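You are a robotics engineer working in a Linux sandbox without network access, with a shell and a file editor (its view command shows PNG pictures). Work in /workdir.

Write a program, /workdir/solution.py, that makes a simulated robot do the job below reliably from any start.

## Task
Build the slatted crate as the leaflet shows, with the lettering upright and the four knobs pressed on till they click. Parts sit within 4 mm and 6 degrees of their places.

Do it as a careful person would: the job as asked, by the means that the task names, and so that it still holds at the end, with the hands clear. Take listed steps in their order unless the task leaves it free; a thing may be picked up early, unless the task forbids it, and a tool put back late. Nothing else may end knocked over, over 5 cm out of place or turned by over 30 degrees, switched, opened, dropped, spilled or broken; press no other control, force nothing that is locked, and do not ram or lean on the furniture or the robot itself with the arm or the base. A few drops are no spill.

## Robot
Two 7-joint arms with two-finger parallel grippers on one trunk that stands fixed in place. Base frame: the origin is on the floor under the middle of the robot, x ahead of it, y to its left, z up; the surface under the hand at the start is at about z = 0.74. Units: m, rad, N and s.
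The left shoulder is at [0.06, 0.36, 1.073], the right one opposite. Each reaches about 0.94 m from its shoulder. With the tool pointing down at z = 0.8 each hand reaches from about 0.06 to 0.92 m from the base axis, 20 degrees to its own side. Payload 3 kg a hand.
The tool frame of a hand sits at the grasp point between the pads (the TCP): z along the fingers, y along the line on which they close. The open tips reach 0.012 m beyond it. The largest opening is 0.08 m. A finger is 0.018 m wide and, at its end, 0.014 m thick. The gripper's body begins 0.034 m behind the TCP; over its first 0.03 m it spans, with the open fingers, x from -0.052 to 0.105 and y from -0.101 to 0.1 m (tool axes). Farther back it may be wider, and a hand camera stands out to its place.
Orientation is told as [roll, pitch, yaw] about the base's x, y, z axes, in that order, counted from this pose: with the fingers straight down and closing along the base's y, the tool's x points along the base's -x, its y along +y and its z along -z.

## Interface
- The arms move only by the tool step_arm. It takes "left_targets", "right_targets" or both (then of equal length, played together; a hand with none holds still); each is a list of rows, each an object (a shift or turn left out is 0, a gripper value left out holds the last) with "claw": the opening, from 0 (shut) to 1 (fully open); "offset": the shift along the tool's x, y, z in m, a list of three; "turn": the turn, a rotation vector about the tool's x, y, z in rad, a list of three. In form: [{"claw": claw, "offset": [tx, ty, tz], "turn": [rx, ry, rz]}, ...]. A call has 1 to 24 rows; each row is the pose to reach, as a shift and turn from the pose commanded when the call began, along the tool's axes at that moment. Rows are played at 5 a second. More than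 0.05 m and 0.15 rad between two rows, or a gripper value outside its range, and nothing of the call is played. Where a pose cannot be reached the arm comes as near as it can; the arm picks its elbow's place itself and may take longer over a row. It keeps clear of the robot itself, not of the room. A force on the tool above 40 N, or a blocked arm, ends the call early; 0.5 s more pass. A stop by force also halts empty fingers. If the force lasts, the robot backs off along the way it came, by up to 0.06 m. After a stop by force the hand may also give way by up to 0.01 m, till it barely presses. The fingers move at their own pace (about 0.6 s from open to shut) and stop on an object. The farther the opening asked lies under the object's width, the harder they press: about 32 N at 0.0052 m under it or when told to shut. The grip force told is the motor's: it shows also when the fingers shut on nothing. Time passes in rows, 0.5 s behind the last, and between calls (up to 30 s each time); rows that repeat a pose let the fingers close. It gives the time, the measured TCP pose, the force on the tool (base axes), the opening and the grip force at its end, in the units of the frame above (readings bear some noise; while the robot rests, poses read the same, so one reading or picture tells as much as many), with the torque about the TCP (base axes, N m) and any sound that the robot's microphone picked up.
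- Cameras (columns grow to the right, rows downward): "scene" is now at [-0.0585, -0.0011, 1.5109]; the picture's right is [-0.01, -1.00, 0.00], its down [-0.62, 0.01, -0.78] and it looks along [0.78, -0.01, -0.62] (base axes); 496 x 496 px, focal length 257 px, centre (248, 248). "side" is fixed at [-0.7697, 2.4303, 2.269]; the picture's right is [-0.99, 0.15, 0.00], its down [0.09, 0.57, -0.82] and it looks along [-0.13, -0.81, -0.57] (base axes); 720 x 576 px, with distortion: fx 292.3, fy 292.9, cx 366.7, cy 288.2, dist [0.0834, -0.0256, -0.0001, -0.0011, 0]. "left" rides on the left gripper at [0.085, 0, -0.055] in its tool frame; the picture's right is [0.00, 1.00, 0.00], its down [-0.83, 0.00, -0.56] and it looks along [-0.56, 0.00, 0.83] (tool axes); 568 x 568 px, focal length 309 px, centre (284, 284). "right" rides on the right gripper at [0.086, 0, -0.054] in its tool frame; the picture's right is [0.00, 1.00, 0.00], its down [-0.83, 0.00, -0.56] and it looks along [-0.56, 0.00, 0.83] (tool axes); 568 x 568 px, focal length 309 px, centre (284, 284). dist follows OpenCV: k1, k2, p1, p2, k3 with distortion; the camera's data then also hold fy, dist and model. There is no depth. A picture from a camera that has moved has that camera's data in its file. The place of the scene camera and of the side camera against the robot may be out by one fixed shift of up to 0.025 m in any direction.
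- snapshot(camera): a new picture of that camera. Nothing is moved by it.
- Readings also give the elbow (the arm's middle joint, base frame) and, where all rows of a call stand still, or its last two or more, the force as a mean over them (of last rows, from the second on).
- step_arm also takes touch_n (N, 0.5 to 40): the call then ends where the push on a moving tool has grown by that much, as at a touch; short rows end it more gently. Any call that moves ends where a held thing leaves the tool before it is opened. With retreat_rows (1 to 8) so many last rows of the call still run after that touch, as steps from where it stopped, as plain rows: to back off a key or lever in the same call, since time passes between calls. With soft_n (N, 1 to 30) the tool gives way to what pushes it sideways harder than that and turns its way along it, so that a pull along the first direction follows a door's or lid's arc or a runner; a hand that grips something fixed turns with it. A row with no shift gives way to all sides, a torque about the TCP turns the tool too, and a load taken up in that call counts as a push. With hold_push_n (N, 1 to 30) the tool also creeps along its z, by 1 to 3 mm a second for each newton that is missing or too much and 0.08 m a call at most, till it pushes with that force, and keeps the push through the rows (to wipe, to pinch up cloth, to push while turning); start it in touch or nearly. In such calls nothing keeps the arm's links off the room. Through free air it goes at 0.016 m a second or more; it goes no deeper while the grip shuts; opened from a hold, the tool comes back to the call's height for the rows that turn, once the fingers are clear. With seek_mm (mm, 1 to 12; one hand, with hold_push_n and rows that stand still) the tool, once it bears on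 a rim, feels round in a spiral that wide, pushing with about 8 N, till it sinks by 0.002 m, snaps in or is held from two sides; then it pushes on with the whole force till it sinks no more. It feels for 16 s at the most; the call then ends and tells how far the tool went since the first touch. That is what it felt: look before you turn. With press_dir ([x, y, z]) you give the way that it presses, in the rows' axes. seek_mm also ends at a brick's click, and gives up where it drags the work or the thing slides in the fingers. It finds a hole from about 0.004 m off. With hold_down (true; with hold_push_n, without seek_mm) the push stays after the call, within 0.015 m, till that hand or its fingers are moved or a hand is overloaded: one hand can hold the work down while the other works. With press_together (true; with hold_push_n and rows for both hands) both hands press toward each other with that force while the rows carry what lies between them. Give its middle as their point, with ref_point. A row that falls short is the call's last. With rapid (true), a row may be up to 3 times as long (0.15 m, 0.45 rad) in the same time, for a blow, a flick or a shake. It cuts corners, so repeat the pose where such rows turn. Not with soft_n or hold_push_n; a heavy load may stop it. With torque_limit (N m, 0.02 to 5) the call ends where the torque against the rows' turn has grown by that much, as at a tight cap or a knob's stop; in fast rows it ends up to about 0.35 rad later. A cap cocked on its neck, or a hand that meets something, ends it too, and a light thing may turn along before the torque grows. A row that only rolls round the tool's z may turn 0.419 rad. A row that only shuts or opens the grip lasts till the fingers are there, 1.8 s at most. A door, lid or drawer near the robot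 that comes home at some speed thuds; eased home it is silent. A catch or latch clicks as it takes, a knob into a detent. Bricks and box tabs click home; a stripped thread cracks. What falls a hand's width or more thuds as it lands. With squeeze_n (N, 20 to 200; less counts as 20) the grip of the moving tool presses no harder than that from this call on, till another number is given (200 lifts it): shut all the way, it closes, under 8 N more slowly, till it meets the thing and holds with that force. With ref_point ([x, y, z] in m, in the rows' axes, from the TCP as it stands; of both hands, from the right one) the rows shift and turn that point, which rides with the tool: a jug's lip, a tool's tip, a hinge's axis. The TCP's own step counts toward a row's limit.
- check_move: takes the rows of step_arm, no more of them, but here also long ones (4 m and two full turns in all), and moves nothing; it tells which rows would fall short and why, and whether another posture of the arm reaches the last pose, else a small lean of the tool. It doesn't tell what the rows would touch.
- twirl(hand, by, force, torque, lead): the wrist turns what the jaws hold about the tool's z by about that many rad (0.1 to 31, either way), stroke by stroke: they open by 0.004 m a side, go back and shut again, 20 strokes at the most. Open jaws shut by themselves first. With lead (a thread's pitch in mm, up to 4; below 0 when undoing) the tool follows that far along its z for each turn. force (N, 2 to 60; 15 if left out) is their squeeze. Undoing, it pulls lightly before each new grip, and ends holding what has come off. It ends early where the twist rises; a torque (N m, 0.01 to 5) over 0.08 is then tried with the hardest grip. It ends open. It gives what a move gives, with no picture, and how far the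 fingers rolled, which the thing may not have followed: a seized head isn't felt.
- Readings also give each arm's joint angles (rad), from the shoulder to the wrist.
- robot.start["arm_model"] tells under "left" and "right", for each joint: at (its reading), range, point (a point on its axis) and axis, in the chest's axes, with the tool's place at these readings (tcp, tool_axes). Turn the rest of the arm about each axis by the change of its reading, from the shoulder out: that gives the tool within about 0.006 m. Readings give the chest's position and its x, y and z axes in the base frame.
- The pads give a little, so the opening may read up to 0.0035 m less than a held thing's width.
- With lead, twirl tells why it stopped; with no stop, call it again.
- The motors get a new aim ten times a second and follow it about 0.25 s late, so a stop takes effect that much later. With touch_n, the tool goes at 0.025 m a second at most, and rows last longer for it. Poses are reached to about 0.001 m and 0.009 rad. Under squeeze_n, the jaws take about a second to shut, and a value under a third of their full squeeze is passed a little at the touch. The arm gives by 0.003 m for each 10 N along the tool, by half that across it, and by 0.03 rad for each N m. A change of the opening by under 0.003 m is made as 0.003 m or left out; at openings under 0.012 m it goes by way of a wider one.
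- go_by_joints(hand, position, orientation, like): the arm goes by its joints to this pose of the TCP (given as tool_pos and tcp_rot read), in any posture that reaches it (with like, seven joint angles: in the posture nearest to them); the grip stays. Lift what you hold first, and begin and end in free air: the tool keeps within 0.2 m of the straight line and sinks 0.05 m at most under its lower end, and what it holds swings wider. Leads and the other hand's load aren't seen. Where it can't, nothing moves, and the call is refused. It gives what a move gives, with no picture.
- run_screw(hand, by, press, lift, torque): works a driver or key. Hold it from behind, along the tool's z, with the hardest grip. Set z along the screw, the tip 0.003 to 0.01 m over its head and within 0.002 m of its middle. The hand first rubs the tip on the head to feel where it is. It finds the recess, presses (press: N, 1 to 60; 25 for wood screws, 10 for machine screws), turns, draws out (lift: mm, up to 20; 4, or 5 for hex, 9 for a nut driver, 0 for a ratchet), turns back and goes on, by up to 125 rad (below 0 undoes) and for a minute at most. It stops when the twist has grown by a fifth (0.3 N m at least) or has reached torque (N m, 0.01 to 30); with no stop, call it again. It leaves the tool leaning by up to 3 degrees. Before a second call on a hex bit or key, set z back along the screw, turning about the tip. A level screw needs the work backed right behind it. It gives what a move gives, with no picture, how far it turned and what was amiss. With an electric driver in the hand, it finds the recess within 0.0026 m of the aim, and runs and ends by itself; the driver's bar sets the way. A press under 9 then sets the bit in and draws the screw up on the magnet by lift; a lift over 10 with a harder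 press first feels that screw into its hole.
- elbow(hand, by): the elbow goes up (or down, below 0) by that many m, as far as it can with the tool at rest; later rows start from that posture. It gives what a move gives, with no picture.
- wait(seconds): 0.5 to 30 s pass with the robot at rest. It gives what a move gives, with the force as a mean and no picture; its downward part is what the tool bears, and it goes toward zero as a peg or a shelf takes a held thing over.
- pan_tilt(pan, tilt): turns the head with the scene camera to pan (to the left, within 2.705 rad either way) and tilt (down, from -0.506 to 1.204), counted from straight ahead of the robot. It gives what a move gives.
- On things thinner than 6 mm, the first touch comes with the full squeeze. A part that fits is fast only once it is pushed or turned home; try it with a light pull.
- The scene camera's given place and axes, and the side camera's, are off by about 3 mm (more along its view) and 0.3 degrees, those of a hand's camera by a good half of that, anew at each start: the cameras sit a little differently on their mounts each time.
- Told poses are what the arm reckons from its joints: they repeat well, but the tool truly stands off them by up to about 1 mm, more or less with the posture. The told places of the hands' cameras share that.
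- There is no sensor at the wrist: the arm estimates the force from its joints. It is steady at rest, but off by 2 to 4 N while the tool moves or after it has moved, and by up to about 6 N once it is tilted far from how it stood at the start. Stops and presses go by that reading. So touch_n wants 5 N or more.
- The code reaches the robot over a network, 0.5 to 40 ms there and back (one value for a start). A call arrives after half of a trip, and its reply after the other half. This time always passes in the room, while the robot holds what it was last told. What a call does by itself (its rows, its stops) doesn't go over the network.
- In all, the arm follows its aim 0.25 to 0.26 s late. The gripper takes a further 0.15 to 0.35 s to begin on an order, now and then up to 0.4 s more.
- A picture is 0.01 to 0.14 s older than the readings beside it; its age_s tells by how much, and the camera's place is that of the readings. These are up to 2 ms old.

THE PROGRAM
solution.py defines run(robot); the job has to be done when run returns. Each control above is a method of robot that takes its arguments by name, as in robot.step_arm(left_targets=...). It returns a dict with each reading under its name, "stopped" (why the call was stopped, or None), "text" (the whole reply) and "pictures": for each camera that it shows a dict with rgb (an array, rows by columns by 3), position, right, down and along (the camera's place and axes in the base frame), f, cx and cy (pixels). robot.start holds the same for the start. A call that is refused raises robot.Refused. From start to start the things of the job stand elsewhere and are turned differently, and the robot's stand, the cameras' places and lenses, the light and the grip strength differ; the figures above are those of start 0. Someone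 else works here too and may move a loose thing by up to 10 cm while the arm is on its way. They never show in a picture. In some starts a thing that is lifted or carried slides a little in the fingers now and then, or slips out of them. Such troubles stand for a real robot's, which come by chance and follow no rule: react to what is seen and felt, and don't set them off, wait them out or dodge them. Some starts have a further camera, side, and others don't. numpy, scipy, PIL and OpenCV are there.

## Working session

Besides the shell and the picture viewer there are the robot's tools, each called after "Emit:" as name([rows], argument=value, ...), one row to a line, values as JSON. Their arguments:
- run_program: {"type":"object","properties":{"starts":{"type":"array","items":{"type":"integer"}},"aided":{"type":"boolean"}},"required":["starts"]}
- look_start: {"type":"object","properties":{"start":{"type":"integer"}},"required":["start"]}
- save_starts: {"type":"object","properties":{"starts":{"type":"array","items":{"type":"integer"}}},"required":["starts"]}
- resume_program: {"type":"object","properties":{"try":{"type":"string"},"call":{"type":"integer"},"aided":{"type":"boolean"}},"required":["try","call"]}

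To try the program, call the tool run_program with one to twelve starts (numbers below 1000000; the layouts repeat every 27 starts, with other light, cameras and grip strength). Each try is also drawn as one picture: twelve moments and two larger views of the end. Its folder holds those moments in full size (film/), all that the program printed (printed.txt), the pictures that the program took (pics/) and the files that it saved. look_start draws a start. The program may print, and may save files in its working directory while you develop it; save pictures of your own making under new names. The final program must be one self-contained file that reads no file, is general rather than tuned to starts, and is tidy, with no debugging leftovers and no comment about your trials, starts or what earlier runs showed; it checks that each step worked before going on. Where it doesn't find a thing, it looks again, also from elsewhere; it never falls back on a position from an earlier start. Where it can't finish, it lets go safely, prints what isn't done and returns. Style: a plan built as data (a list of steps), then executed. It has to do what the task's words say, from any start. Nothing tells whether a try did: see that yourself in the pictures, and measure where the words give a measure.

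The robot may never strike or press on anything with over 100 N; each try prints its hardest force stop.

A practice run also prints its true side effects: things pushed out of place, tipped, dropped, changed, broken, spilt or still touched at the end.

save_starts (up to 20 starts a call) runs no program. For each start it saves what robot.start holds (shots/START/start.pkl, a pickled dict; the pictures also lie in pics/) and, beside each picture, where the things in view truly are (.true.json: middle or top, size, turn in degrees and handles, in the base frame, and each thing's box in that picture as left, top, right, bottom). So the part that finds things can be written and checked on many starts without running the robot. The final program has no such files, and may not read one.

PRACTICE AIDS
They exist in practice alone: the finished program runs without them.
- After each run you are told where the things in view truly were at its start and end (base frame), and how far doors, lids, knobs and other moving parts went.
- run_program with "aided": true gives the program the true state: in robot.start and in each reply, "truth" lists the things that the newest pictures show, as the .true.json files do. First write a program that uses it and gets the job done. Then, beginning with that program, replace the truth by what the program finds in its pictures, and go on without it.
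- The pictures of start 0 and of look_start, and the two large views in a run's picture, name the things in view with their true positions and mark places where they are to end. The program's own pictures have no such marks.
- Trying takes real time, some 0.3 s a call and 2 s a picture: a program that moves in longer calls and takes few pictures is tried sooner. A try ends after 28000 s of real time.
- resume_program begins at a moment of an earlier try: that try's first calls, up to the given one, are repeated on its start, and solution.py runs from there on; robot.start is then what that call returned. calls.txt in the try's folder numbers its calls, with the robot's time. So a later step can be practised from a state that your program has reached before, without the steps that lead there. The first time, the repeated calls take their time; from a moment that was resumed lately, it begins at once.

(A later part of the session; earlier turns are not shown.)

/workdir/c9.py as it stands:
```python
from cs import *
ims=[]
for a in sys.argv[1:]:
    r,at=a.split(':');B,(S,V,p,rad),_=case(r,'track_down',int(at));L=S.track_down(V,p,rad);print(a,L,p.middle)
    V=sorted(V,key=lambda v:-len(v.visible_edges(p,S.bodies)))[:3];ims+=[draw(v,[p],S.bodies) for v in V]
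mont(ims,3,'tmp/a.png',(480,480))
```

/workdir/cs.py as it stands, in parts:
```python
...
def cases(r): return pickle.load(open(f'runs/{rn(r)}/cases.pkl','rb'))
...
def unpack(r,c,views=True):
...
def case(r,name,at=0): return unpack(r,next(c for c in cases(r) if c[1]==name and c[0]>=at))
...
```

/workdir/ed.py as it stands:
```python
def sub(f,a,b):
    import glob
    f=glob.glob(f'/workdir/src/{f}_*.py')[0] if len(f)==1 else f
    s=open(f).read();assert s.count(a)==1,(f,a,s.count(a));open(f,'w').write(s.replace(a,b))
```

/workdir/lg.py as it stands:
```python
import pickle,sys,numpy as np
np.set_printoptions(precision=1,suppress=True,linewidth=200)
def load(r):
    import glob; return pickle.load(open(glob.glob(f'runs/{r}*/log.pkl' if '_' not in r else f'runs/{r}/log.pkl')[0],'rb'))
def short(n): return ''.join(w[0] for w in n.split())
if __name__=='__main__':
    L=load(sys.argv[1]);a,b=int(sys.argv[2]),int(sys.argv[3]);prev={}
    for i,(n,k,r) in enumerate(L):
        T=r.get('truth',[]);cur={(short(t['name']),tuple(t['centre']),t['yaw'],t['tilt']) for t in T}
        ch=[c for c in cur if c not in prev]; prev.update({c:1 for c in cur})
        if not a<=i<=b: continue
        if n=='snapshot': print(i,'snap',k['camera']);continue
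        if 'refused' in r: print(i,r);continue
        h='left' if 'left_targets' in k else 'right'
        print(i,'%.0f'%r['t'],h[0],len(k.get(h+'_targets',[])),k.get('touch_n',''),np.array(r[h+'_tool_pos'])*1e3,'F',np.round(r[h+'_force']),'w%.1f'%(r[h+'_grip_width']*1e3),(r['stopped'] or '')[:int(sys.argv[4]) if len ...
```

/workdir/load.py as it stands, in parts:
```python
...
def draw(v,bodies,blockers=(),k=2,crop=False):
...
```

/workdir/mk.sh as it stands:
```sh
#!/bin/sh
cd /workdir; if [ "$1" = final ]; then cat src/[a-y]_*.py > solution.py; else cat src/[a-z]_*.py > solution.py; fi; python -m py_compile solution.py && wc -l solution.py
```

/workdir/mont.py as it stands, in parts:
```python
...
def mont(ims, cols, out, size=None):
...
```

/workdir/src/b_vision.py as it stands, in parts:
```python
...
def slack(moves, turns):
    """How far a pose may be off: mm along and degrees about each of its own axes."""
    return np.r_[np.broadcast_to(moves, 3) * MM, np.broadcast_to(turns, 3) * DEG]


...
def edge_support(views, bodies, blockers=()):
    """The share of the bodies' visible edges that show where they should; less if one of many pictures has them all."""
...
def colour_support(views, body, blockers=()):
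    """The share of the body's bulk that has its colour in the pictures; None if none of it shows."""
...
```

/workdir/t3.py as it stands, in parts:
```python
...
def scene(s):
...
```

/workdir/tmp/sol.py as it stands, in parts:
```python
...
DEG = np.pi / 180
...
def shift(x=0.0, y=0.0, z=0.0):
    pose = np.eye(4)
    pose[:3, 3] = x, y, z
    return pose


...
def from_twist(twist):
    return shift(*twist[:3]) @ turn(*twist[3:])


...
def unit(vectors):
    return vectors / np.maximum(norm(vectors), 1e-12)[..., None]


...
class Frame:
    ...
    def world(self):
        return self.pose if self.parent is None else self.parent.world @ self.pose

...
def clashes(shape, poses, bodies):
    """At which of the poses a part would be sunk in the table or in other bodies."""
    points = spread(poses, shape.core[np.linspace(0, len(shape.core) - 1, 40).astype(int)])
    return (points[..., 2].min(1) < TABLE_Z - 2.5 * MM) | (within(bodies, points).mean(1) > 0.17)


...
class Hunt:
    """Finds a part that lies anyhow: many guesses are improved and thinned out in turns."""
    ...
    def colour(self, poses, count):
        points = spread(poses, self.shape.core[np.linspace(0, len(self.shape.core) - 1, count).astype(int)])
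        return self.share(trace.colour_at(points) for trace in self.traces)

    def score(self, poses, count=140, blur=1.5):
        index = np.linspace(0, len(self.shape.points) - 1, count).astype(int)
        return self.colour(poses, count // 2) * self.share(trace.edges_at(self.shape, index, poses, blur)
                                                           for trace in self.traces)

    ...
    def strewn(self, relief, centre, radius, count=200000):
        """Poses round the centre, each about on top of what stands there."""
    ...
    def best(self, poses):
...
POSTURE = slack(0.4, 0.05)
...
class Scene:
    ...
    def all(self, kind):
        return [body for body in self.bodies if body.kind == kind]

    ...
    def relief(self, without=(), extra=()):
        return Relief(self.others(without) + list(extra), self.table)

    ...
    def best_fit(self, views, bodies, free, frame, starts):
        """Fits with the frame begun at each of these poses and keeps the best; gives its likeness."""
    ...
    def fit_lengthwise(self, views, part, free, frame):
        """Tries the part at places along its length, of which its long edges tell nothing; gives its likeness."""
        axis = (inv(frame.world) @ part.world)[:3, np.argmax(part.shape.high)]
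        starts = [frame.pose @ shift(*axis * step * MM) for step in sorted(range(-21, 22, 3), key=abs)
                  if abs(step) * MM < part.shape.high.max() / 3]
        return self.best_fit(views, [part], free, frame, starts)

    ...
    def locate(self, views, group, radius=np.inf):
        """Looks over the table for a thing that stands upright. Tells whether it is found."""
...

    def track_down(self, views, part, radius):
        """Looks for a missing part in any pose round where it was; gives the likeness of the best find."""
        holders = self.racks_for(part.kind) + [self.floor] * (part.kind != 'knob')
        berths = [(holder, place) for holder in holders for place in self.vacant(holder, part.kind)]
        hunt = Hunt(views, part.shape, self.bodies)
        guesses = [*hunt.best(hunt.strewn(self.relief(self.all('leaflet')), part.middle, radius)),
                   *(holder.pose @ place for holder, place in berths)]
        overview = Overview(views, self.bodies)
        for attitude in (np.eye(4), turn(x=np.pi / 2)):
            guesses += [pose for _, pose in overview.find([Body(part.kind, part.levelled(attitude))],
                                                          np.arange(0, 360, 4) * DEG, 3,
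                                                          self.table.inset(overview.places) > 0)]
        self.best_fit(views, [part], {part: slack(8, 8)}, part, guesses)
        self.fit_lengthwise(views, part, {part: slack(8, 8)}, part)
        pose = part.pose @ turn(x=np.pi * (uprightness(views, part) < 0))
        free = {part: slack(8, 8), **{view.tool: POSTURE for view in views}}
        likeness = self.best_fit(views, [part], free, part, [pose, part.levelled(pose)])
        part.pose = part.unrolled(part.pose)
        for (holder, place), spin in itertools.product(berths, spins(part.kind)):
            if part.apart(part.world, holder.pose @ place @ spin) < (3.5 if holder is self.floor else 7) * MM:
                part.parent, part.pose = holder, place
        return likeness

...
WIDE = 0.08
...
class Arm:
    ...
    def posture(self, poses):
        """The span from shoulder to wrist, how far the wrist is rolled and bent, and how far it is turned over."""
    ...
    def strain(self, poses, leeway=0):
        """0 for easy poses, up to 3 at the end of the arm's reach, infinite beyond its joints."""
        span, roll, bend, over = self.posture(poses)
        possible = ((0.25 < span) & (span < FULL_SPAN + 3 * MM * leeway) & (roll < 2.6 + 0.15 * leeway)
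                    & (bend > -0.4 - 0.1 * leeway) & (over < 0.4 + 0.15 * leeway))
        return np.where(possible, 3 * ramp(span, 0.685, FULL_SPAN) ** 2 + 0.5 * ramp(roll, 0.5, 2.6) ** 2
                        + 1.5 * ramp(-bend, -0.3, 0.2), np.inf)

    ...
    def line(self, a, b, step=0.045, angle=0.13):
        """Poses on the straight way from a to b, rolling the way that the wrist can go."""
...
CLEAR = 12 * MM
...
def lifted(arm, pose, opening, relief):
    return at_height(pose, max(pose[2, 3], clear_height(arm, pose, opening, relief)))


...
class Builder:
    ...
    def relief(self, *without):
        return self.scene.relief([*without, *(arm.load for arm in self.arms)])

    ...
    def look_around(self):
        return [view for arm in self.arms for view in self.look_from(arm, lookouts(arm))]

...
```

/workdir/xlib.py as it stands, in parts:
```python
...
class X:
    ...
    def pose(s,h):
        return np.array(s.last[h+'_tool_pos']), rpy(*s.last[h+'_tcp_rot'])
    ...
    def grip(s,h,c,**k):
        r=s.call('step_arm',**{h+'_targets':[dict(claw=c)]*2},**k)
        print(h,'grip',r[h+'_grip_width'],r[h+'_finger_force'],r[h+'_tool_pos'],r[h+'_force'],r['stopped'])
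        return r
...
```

```bash
cd /workdir && sh mk.sh; for s in 0 5 8 4; do echo "== $s"; python c3.py $s 100 900 | fold -w 220; done
```

```text
2509 solution.py
== 0
| 104:P3 r^ >f | 127:P4 r^ >f | 144:LPS1 l^ 152:>f! 168:track=0.96 | 168:LPS1 l^ >f | 186:LPS2 l^ 193:>f! 208:track=0.96 | 208:LPS2 l^lps(576,331,772) >f | 227:SPS1 l^ 244:>f! 259:track=0.95 | 259:SPS1 l^ >f | 277:SPS2 l
^ 284:>f! 300:track=0.97 | 300:SPS2 l^sps(736,365,778) 307:>f! 312:measure_load! 312:conf f(618,-9,752)=0.00 312:locate=1.00 | 314:SPS2 314:>f! | 350:SPS2 350:>(620,549 0°) l^sps(620,549,762) 363:>f! | 397:SPS2 397:>(620
,549 0°) l^sps(620,549,762) 410:>f! | 444:SPS2 444:>(620,549 0°) l^sps(620,549,762) 457:>f! | 488:SPS2 488:>(620,549 0°) l^sps(620,549,762) 501:>f! | 535:SPS2 535:>(620,549 0°) l^sps(620,549,762) 548:>f! | 582:SPS2 582:>
(620,549 0°) l^sps(620,549,762) 595:>f! 627:>(695,174 0°) 
== 5
| 107:P4 r^ >f | 129:LPS1 l^ 136:>f! 151:track=0.96 | 151:LPS1 l^ >f | 169:LPS2 l^ 177:>f! 193:track=0.96 | 193:LPS2 l^ >f | 211:SPS1 l^ 228:>f! 243:track=0.89 | 243:SPS1 l^sps(740,345,775) >f | 261:SPS2 l^ 268:>f! 284:t
rack=0.56 301:track=0.90 313:track=0.54 330:track=0.91 342:track=0.78 | 342:SPS2 342:l^sps(724,378,773 17°)! 360:track=0.54 377:track=0.91 388:track=0.54 405:track=0.91 417:track=0.52 | 417:SPS2 417:l^sps(728,377,776 34°
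)! | 422:SPS2 422:l^sps(725,394,771 34°)! 424:conf sps(725,394,771 34°)=0.00 436:track=0.54 453:track=0.90 464:track=0.55 481:track=0.92 493:track=0.51 | 493:SPS2 493:l^sps(728,377,776 35°)! | 498:SPS2 498:l^sps(726,398,
769 35°)! 501:conf sps(726,398,769 35°)=0.00 513:track=0.54 530:track=0.77 542:track=0.95 | 542:SPS2 l^sps(721,378,772) >f | 560:LGS1 l^ 568:>f! 583:track=0.90 | 583:LGS1 l^ >f | 600:LGS2 l^ >f | 617:SGS1 617:l^! | 619:S
GS1 619:l^! | 621:SGS1 621:l^! | 623:SGS1 l^ 630:>f! 645:track=0.96 | 645:SGS1 l^ >f | 663:SGS2 l^ >f 681:finish 
== 8
103:track=0.87 | 103:P3 r^p(545,158,766 106°) >p r^ >f | 137:P4 r^ >f | 155:LPS1 l^ 162:>f! 177:track=0.95 | 177:LPS1 l^ >f | 194:LPS2 l^ 201:>f! 216:track=0.92 | 216:LPS2 l^lps(570,303,762) >f | 234:SPS1 l^ 251:>f! 266:
track=0.93 | 266:SPS1 266:l^sps(776,319,765 68°)! 285:track=0.91 | 285:SPS1 l^ 291:>f! 306:track=0.91 | 306:SPS1 l^sps(737,315,771 30°) >s l^ >f | 338:SPS2 l^sps(786,321,759 89°) 345:HO 355:>(823,-372 0°) r^sps(823,-372,
762) >f | 381:LGS1 l^ 388:>f! 403:track=0.82 | 403:LGS1 l^lgs(689,350,774) >l l^ 426:>f! 441:track=0.80 | 441:LGS1 l^lgs(662,302,773) >f | 458:LGS2 l^ >f | 475:SGS1 l^ 482:>f! 497:track=0.94 | 497:SGS1 497:ldrawsgs(849,3
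53,777)-28+74 l^sgs(825,429,777) >f | 526:SGS2 l^ >f 544:finish 
== 4
106:>f! 121:track=0.90 | 121:LPS1 l^lps(634,335,775) >l l^ >f | 153:LPS2 l^ 160:>f! 175:track=0.87 | 175:LPS2 l^ >f | 192:SPS1 l^ 209:>f! 224:track=0.93 | 224:SPS1 l^ >f | 241:SPS2 l^ 248:>f! 263:track=0.92 | 263:SPS2 l^
sps(747,276,762) >f | 281:LGS1 l^ 288:>f! 303:track=0.88 | 303:LGS1 l^lgs(695,343,770) >f | 321:LGS2 l^ >f | 338:SGS1 l^ 345:>f! 360:track=0.95 | 360:SGS1 l^ >f | 377:SGS2 l^ >f 394:finish 
```

```bash
cd /workdir && python lg.py 030_start0 300 330; python lg.py 030_start0 363 380; cat c4.py; cat c2.py; python c9.py 0:300 5:284 5:301
```

```text
300 snap left
301 616 l 24  [740.8 383.1 839.4] F [-1. -1.  0.] w24.4 
302 617 l 3  [743.2 390.4 838.1] F [ 1. -0. -0.] w24.4 
303 snap left
304 619 l 3  [742.2 389.8 816.1] F [-1. -2. -0.] w24.4 
305 621 l 8 7 [742.9 390.1 786.5] F [-0. -0.  0.] w24.4 
306 622 l 3  [742.8 390.2 786.4] F [-0. -0.  0.] w6.0  sps[736, 366, 778]-105/0
307 624 l 6  [742.4 390.  813.9] F [-0. -1. -0.] w5.1  sps[736, 366, 790]-106/1
308 630 l 24  [ 657.7 -113.8  919.4] F [-1. -0.  0.] w5.3  lps[679, -143, 786]-112/0 cp[639, -242, 810]-111/0 cp[582, 12, 810]-111/0
309 630 l 1  [ 657.8 -113.4  919.6] F [-0. -0.  0.] w5.3 
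310 633 r 11  [ 536.2 -282.6 1019.2] F [-1. -0.  1.] w79.6 
311 snap right
312 snap left
313 647 l 2  [ 657.8 -113.5  919.6] F [-0. -0.  0.] w5.3 
314 648 r 2  [ 536.3 -282.6 1019.2] F [-1.  0.  1.] w79.6 
315 651 r 11  [ 661.1 -499.5 1019.8] F [-1.  0. -0.] w79.6 
316 656 l 24  [626.9 -11.3 920.8] F [-0. -3.  0.] w5.3  cp[638, -243, 810]-112/0 scf[609, -116, 752]-112/0 sps[648, -15, 786]-22/0
317 657 l 3  [626.1  -4.7 919.8] F [-1. -1. -1.] w5.3  sps[632, -6, 897]-22/30
318 661 r 13  [ 554.3 -180.3 1019.2] F [-1. -1.  0.] w79.6 
319 snap right
320 snap left
321 668 l 6  [634.4 -10.4 921.6] F [-0. -1.  0.] w5.3  sps[650, -16, 905]-21/0
322 673 l 24 7 [634.6 -10.7 846.4] F [-1.  0.  0.] w5.3 stopped in row 22 (left h sps[650, -16, 830]-21/0 cp[718, -42, 810]-111/1
323 676 l 10  [633.5  -9.9 927.9] F [-1.  0. -1.] w5.3  sps[649, -15, 911]-22/0 cp[717, -42, 810]-112/0 cp[581, 11, 810]-111/0
324 snap right
325 snap left
326 679 l 2  [633.7  -9.2 921.6] F [-1.  0.  0.] w5.3  sps[649, -15, 905]-22/1
327 684 l 24 7 [634.4 -10.8 846.3] F [-0.  1. -0.] w5.3 stopped in row 22 (left h sps[649, -16, 786]-22/0 cp[717, -43, 810]-111/0 sps[650, -16, 830]-22/1
328 686 l 10  [633.3  -8.4 927.7] F [ 1. -1. -0.] w5.3  sps[649, -14, 911]-22/0 lps[677, -144, 786]-112/0 cp[717, -42, 810]-112/1
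329 snap right
330 snap left
363 757 l 6  [598.2 563.1 798. ] F [-0.  0. -2.] w6.0  sps[621, 550, 789]-29/0
364 762 l 24  [624.   -7.  920.1] F [0. 0. 1.] w6.0  sps[649, -16, 912]-22/0
365 766 r 13  [ 551.5 -182.7 1019.1] F [-1. -0.  1.] w79.6  sps[648, -16, 912]-22/0
366 snap right
367 snap left
368 768 l 2  [624.   -7.  913.7] F [ 0.  1. -0.] w6.0  sps[649, -16, 905]-22/1
369 773 l 24 7 [624.5  -7.4 838.4] F [-0.  0.  1.] w6.0 stopped in row 22 (left h sps[649, -17, 830]-22/0
370 776 l 10  [625.6  -6.9 919.5] F [1. 1. 0.] w6.0  sps[650, -16, 911]-22/1
371 snap right
372 snap left
373 779 l 2  [625.5  -6.8 914.1] F [ 0. -0.  0.] w6.0  sps[650, -16, 905]-21/1
374 784 l 24 7 [625.2  -7.2 838.7] F [0. 0. 2.] w6.0 stopped in row 22 (left h cp[717, -43, 810]-112/0
375 786 l 10  [623.9  -6.8 919.4] F [ 0. -0. -0.] w6.0  sps[649, -16, 911]-21/1
376 snap right
377 snap left
378 789 l 2  [626.6  -6.8 913.6] F [-0.  0. -0.] w6.0 
379 794 l 24 7 [626.   -7.2 839.1] F [ 0. -1.  1.] w6.0 stopped in row 21 (left h cp[718, -43, 810]-112/1 sps[651, -16, 830]-21/0
380 797 l 10  [626.7  -7.5 919.7] F [ 1. -0. -0.] w6.0  sps[651, -17, 911]-21/1
# measure_load cases
from cs import *
r=sys.argv[1];ims=[]
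for at in map(int,sys.argv[2:]):
    B,(b,arm,V,*A),kw=case(r,'measure_load',at)
    g0=to_twist(arm.grip.pose);B.measure_load(arm,V,*A,**kw);g=to_twist(arm.grip.pose);f=lambda g:np.r_[g[:3]/MM,g[3:]/DEG].round(1)
    print(at,f(g0),f(g),'L%.2f'%B.scene.likeness(V,[arm.load]),A and (A[0].pose[:2,3]/MM,yaw_of(A[0].pose)/DEG,'%.2f'%B.scene.likeness(V,B.scene.group(A[0]))), f(to_twist(arm.grasp.held@DOWN)))
    ims+=[draw(v,[arm.load]+(B.scene.group(A[0]) if A and arm.load.kind!='knob' else []),B.scene.bodies,3,arm.load.kind=='knob') for v in V]
mont(ims,3,'tmp/a.png',(480,480))
# confirm cases: predicted pose, measured pose
from cs import *
r,kind=sys.argv[1:3];a,b=map(int,sys.argv[3:5]) if len(sys.argv)>3 else (0,9999);ims=[]
for c in cases(r):
    if c[1]=='confirm' and a<=c[0]<=b and kind in unpack(r,c,False)[1][2].kind:
        B,(S,V,p,*G),_=unpack(r,c);q=p.pose;ok=S.confirm(V,p,*G);f=lambda P:'%d,%d,%d°'%(*P[:2,3]*1e3,yaw_of(P)/DEG)
        print(c[0],f(q),'->',f(p.pose),c[3],'%.2f'%S.likeness(V,S.group(p)),end=' | ')
        if not c[3] or a==b: ims+=[draw(v,S.group(p),S.bodies) for v in V]
if ims: mont(ims[:6],3,'tmp/a.png',(480,480))
print()
0:300 0.9675228819316669 [0.7 0.4 0.8]
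5:284 0.5621907192816032 [0.6 0.1 0.8]
5:301 0.8961010663943149 [0.7 0.4 0.8]
```

View /workdir/tmp/a.png

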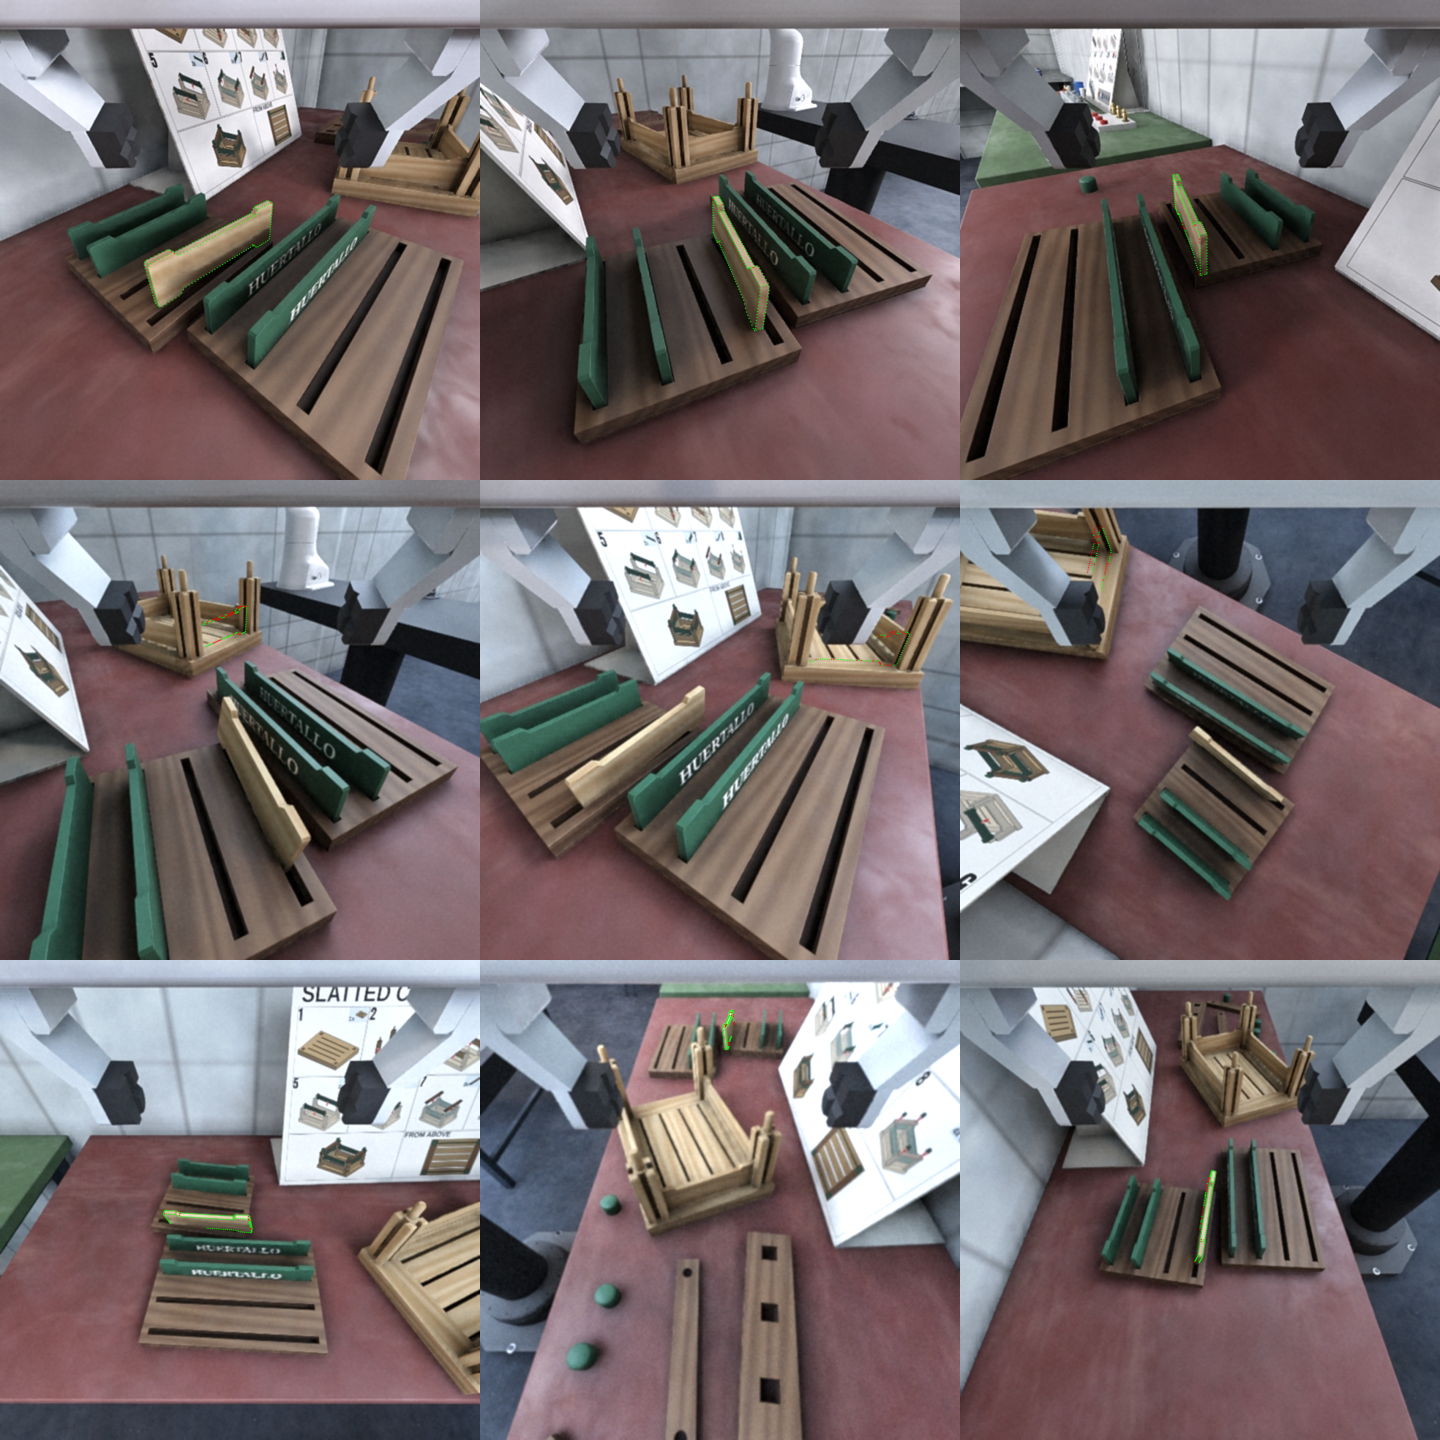

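```bash
cd /workdir && cat > c20.py <<'E'
from cs import *
r='5'
B,(S,V,p,rad),_=case(r,'track_down',301);S.track_down(V,p,rad);T=p.world;print(T[:3])
B,(S,V,p,rad),_=case(r,'track_down',284)
print('last',p.middle*1e3)
hunt=Hunt(V,p.shape,S.bodies);G=hunt.best(hunt.strewn(S.relief(S.all('leaflet')),p.middle,rad))
print('hunt',hunt.score(G),[(g[:3,3]*1e3).round() for g in G])
p.pose=T;L=S.best_fit(V,[p],{p:slack(8,8)},p,[T]);print(L,p.world[:3],clashes(p.shape,p.world[None],S.bodies),edge_support(V,[p],S.bodies+[p]),colour_support(V,p,S.bodies+[p]),hunt.score(np.array([p.world,*G])),hunt.colour(np.array([p.world,*G]),70))
mont([np.uint8(np.dstack([v.colours['light']]*3)*255)[::-1,::-1].copy() for v in V[:3]]+[draw(v,[p],S.bodies) for v in V[:3]],3,'tmp/a.png',(400,400))
E
python c20.py; sed -n 1,75p src/b_vision.py
```

```text
[[-0.2  1.  -0.1  0.7]
 [-1.  -0.1  0.1  0.4]
 [ 0.1  0.2  1.   0.8]]
last [691.8 313.2 821.3]
hunt [0.2 0.2 0.2 0.2 0.2 0.2] [array([726., 378., 780.]), array([722., 379., 783.]), array([729., 378., 778.]), array([727., 378., 778.]), array([722., 378., 784.]), array([726., 378., 780.])]
0.9547716675735184 [[-0.2  1.  -0.1  0.7]
 [-1.  -0.1  0.1  0.4]
 [ 0.1  0.2  1.   0.8]] [False] 0.9547841307691188 0.99998695 [0.2 0.2 0.2 0.2 0.2 0.2 0.2] [0.4 0.6 0.6 0.6 0.6 0.6 0.6]


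# ---------------------------------------------------------------- pictures

NOMINAL_MOUNT = shift(0.085, 0, -0.055) @ turn(y=-np.arctan2(85, 125)) @ turn(z=np.pi / 2)


def finger_bodies(tool, opening):
    return [Body('finger', turn(z=angle) @ shift(y=opening / 2), tool) for angle in (0, np.pi)]


def hand_bodies(tool, opening):
    return finger_bodies(tool, opening) + [Body('palm', np.eye(4), tool), Body('camera', np.eye(4), tool)]


def out_of_sight(camera, points, blockers, owner=None):
    """Which points lie behind the blockers, or so near their outline that edges would mix."""
    covered = np.zeros(len(points), bool)
    for body in blockers:
        to_body = inv(body.world)
        eye = apply(to_body, camera)
        rays = apply(to_body, points) - eye
        rays[np.abs(rays) < 1e-9] = 1e-9
        margin = -1.3 * MM if body is owner else 1.0 * MM
        low, high = body.shape.boxes[:, 0] - margin - eye, body.shape.boxes[:, 1] + margin - eye
        a, b = low[:, None] / rays, high[:, None] / rays
        enter, leave = np.minimum(a, b).max(2), np.maximum(a, b).min(2)
        covered |= ((enter < leave) & (leave > 0) & (enter < 1 - 2 * MM / norm(rays))).any(0)
    return covered


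class View:
    """A picture of a hand's camera, with a map for each colour that tells the things apart."""

    def __init__(self, picture, tool, mount, hands):
        self.tool, self.mount = tool, mount
        self.focal, self.centre = picture['f'], np.array([picture['cx'], picture['cy']]) - 0.5
        self.hands = hands
        rgb = np.asarray(picture['rgb'], np.float32)
        self.image = cv2.GaussianBlur(rgb, (0, 0), 0.7)
        self.clear = self.mask_without(self.hands)
        self.colours = self.sort_colours(rgb)

    @property
    def camera(self):
        return self.tool.pose @ self.mount.pose

    def project(self, points):
        local = apply(inv(self.camera), points)
        depth = np.maximum(local[..., 2], 1e-4)
        return local[..., :2] / depth[..., None] * self.focal + self.centre, depth

    @staticmethod
    def read(layer, pixels):
        """A layer's values at a 2-D array of pixel positions; zero outside the picture."""
        return cv2.remap(layer, np.clip(pixels, -9, 9999).astype(np.float32), None, cv2.INTER_LINEAR)

    def mask_without(self, bodies):
        mask = np.ones(self.image.shape[:2], np.uint8)
        for body in bodies:
            for box in body.shape.boxes:
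                pixels, depth = self.project(apply(body.world, list(itertools.product(*box.T))))
                if depth.min() > 0.005:
                    cv2.fillConvexPoly(mask, cv2.convexHull(np.clip(pixels, -9999, 9999).astype(np.int32)), 0)
        return cv2.erode(mask, np.ones((5, 5), np.uint8)).astype(np.float32)

    @staticmethod
    def sort_colours(rgb):
        """Colours are judged against the red table's, which cancels cast and exposure."""
        level = np.log(cv2.GaussianBlur(rgb, (0, 0), 1.2) + 6)
        red, warm, bright = level[..., 0] - level[..., 1], level[..., 1] - level[..., 2], level[..., 1]
        reddish = (red > 0.22) & (red - warm > 0.2)
        if reddish.sum() < 500:
            reddish = red - warm >= np.percentile(red - warm, 99)
        red = red / max(np.median(red[reddish]), 0.25)
```

```bash
cd /workdir && python - <<'E'
from ed import sub
sub('c',"""        for size in (1, 0.5, 0.25):
            jolts = [from_twist(sign * size * row) for row in np.diag(free[grip]) for sign in (1, -1)]
            self.best_fit(views, [part], free, grip, [grip.pose] + [grip.pose @ jolt for jolt in jolts])
            likeness = self.fit_lengthwise(views, part, free, grip)
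        if likeness < 1.08 * plain:
""","""        if self.polish(views, part, free, grip) < 1.08 * plain:
""")
sub('c',"""    def fit_held(""","""    def polish(self, views, part, free, frame):
        \"\"\"Tries the frame a little off in every way, by less and less; gives the part's likeness.\"\"\"
        for size in (1, 0.5, 0.25):
            jolts = [from_twist(sign * size * row) for row in np.diag(free[frame]) for sign in (1, -1)]
            self.best_fit(views, [part], free, frame, [frame.pose] + [frame.pose @ jolt for jolt in jolts])
            likeness = self.fit_lengthwise(views, part, free, frame)
        return likeness

    def fit_held(""")
sub('c',"""        guesses = [*hunt.best(hunt.strewn(self.relief(self.all('leaflet')), part.middle, radius)),
                   *(holder.pose @ place for holder, place in berths)]
""","""        guesses = hunt.best(hunt.strewn(self.relief(self.all('leaflet')), part.middle, radius))
        free = {part: slack(8, 8)}
        if self.best_fit(views, [part], free, part, guesses) < 0.8:
            self.polish(views, part, free, part)
        guesses = [part.pose, *(holder.pose @ place for holder, place in berths)]
""")
sub('c',"""        self.best_fit(views, [part], {part: slack(8, 8)}, part, guesses)
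        self.fit_lengthwise(views, part, {part: slack(8, 8)}, part)
""","""        self.best_fit(views, [part], free, part, guesses)
        self.fit_lengthwise(views, part, free, part)
""")
sub('c',"""        free = {part: slack(8, 8), **{view.tool: POSTURE for view in views}}
        likeness = self.best_fit(views, [part], free, part, [pose""","""        free.update({view.tool: POSTURE for view in views})
        likeness = self.best_fit(views, [part], free, part, [pose""")
sub('c','''    def locate(self, views, group, radius=np.inf):
        """Looks over the table for a thing that stands upright. Tells whether it is found."""''','''    def locate(self, views, group, radius=np.inf, swing=180):
        """Looks for an upright thing up to that far, and that many degrees, off its pose. Tells whether it is found."""''')
sub('c',"""np.arange(0, 360 if len(group) > 1 else 180, 3) * DEG""","""np.arange(-swing, swing, 3)[:120 if len(group) > 1 else 60] * DEG""")
sub('c',"radius=0.12)","radius=0.12, swing=45)")
sub('f',"""        elif not self.scene.locate(views, group):
            self.scene.locate(self.look_around(), group)
""","""        elif not self.scene.locate(views, group, radius=0.2, swing=60):
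            self.scene.locate(self.look_around(), group, swing=87)
""")
E
cat > c21.py <<'E'
# all recorded track_down cases: old and new likeness
import os,sys;os.environ['KEEP']='1';os.environ['OMP_NUM_THREADS']=os.environ['OPENBLAS_NUM_THREADS']='1'
from cs import *
cv2.setNumThreads(1)
k=int(sys.argv[1]);top=float(sys.argv[2])
runs=sorted(os.path.basename(os.path.dirname(f)) for g in sys.argv[3:] for f in glob.glob(f'runs/{g}*/cases.pkl'))
C=[(r,c) for r in runs for c in cases(r) if c[1]=='track_down' and c[3]!='raised' and c[3]<top]
for r,c in C[k::2]:
    B,(S,V,p,rad),_=unpack(r,c);t=time.time();L=S.track_down(V,p,rad)
    print(r,c[0],p.kind,rad,'%.2f>%.2f'%(c[3],L),(p.middle*1e3).round(),p.parent and p.parent.kind,'t%d'%(time.time()-t),flush=True)
E
python load.py; awk 'length>120{print FILENAME": "FNR}' src/[a-y]*.py; (python c21.py 0 0.85 02[3-9] 03 & python c21.py 1 0.85 02[3-9] 03; wait) | sort
```

```text
023_start4 448 short plain slat 0.15 0.83>0.83 [759. 222. 744.] None t9
023_start4 470 short plain slat 0.15 0.82>0.82 [745. 221. 743.] None t9
023_start4 638 bar 0.15 0.83>0.87 [ 642. -110.  746.] None t9
023_start4 664 bar 0.15 0.80>0.85 [ 658. -123.  758.] None t9
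023_start5 56 bar 0.15 0.79>0.82 [ 616. -294.  754.] None t13
023_start5 77 bar 0.15 0.73>0.77 [ 631. -334.  746.] None t13
023_start8 176 long plain slat 0.15 0.69>0.92 [566. 206. 775.] None t9
023_start8 293 long green slat 0.15 0.84>0.84 [690. 267. 771.] None t9
023_start8 329 long green slat 0.15 0.83>0.83 [652. 402. 766.] long rack t9
023_start8 353 long green slat 0.15 0.83>0.83 [580. 173. 781.] None t10
023_start8 404 short green slat 0.15 0.79>0.79 [730.  55. 797.] None t12
023_start8 456 short green slat 0.15 0.81>0.81 [745. 132. 762.] None t14
024_start6 350 long green slat 0.15 0.80>0.80 [619. 216. 803.] None t15
024_start6 424 bar 0.15 0.72>0.73 [ 665. -181.  768.] None t14
024_start6 511 knob 0.15 0.84>0.84 [800. -77. 752.] None t8
024_start7 541 bar 0.15 0.64>0.70 [ 576. -222.  746.] None t13
024_start7 559 bar 0.6 0.78>0.86 [ 576. -222.  746.] None t11
024_start7 572 bar 0.15 0.56>0.65 [ 576. -222.  746.] None t13
024_start7 62 knob 0.15 0.85>0.86 [ 607. -263.  750.] None t8
024_start7 667 knob 0.15 0.78>0.78 [ 574. -160.  750.] None t9
025_start103 337 bar 0.15 0.76>0.76 [ 649. -241.  746.] None t12
025_start106 277 long green slat 0.15 0.85>0.84 [648. 543. 743.] None t8
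027_start102 202 long green slat 0.15 0.76>0.76 [685. 392. 766.] long rack t12
027_start102 293 bar 0.15 0.80>0.80 [ 654. -248.  746.] None t12
027_start112 401 knob 0.15 0.82>0.82 [ 670. -138.  752.] None t8
028_start84 396 short green slat 0.15 0.80>0.80 [772. 271. 744.] None t12
028_start84 54 post 0.15 0.84>0.84 [546. -27. 753.] None t10
029_start117 48 knob 0.15 0.84>0.84 [576. 155. 749.] None t9
029_start222 307 short green slat 0.15 0.72>0.73 [865. 412. 765.] None t12
029_start222 323 short green slat 0.15 0.72>0.72 [865. 412. 765.] None t12
029_start222 339 short green slat 0.15 0.72>0.72 [865. 412. 765.] None t12
029_start222 355 short green slat 0.15 0.76>0.76 [865. 412. 765.] None t12
029_start222 371 short green slat 0.15 0.75>0.74 [865. 412. 765.] None t12
029_start222 387 short green slat 0.15 0.73>0.73 [864. 412. 764.] None t12
030_start5 284 short plain slat 0.15 0.56>0.56 [608. 105. 789.] None t12
030_start5 313 short plain slat 0.15 0.54>0.53 [729. 378. 776.] None t13
030_start5 342 short plain slat 0.15 0.78>0.96 [722. 379. 773.] None t12
030_start5 360 short plain slat 0.15 0.54>0.53 [729. 378. 776.] None t13
030_start5 388 short plain slat 0.15 0.54>0.54 [729. 378. 776.] None t12
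030_start5 417 short plain slat 0.15 0.52>0.54 [729. 377. 776.] None t13
030_start5 436 short plain slat 0.15 0.54>0.55 [729. 378. 776.] None t13
030_start5 464 short plain slat 0.15 0.55>0.55 [729. 378. 776.] None t13
030_start5 493 short plain slat 0.15 0.51>0.50 [732. 388. 774.] None t12
030_start5 513 short plain slat 0.15 0.54>0.54 [731. 395. 774.] None t13
030_start5 530 short plain slat 0.6 0.77>0.91 [722. 379. 773.] None t14
030_start8 403 long green slat 0.15 0.82>0.82 [690. 350. 775.] None t9
030_start8 441 long green slat 0.15 0.80>0.80 [663. 302. 773.] None t9
```

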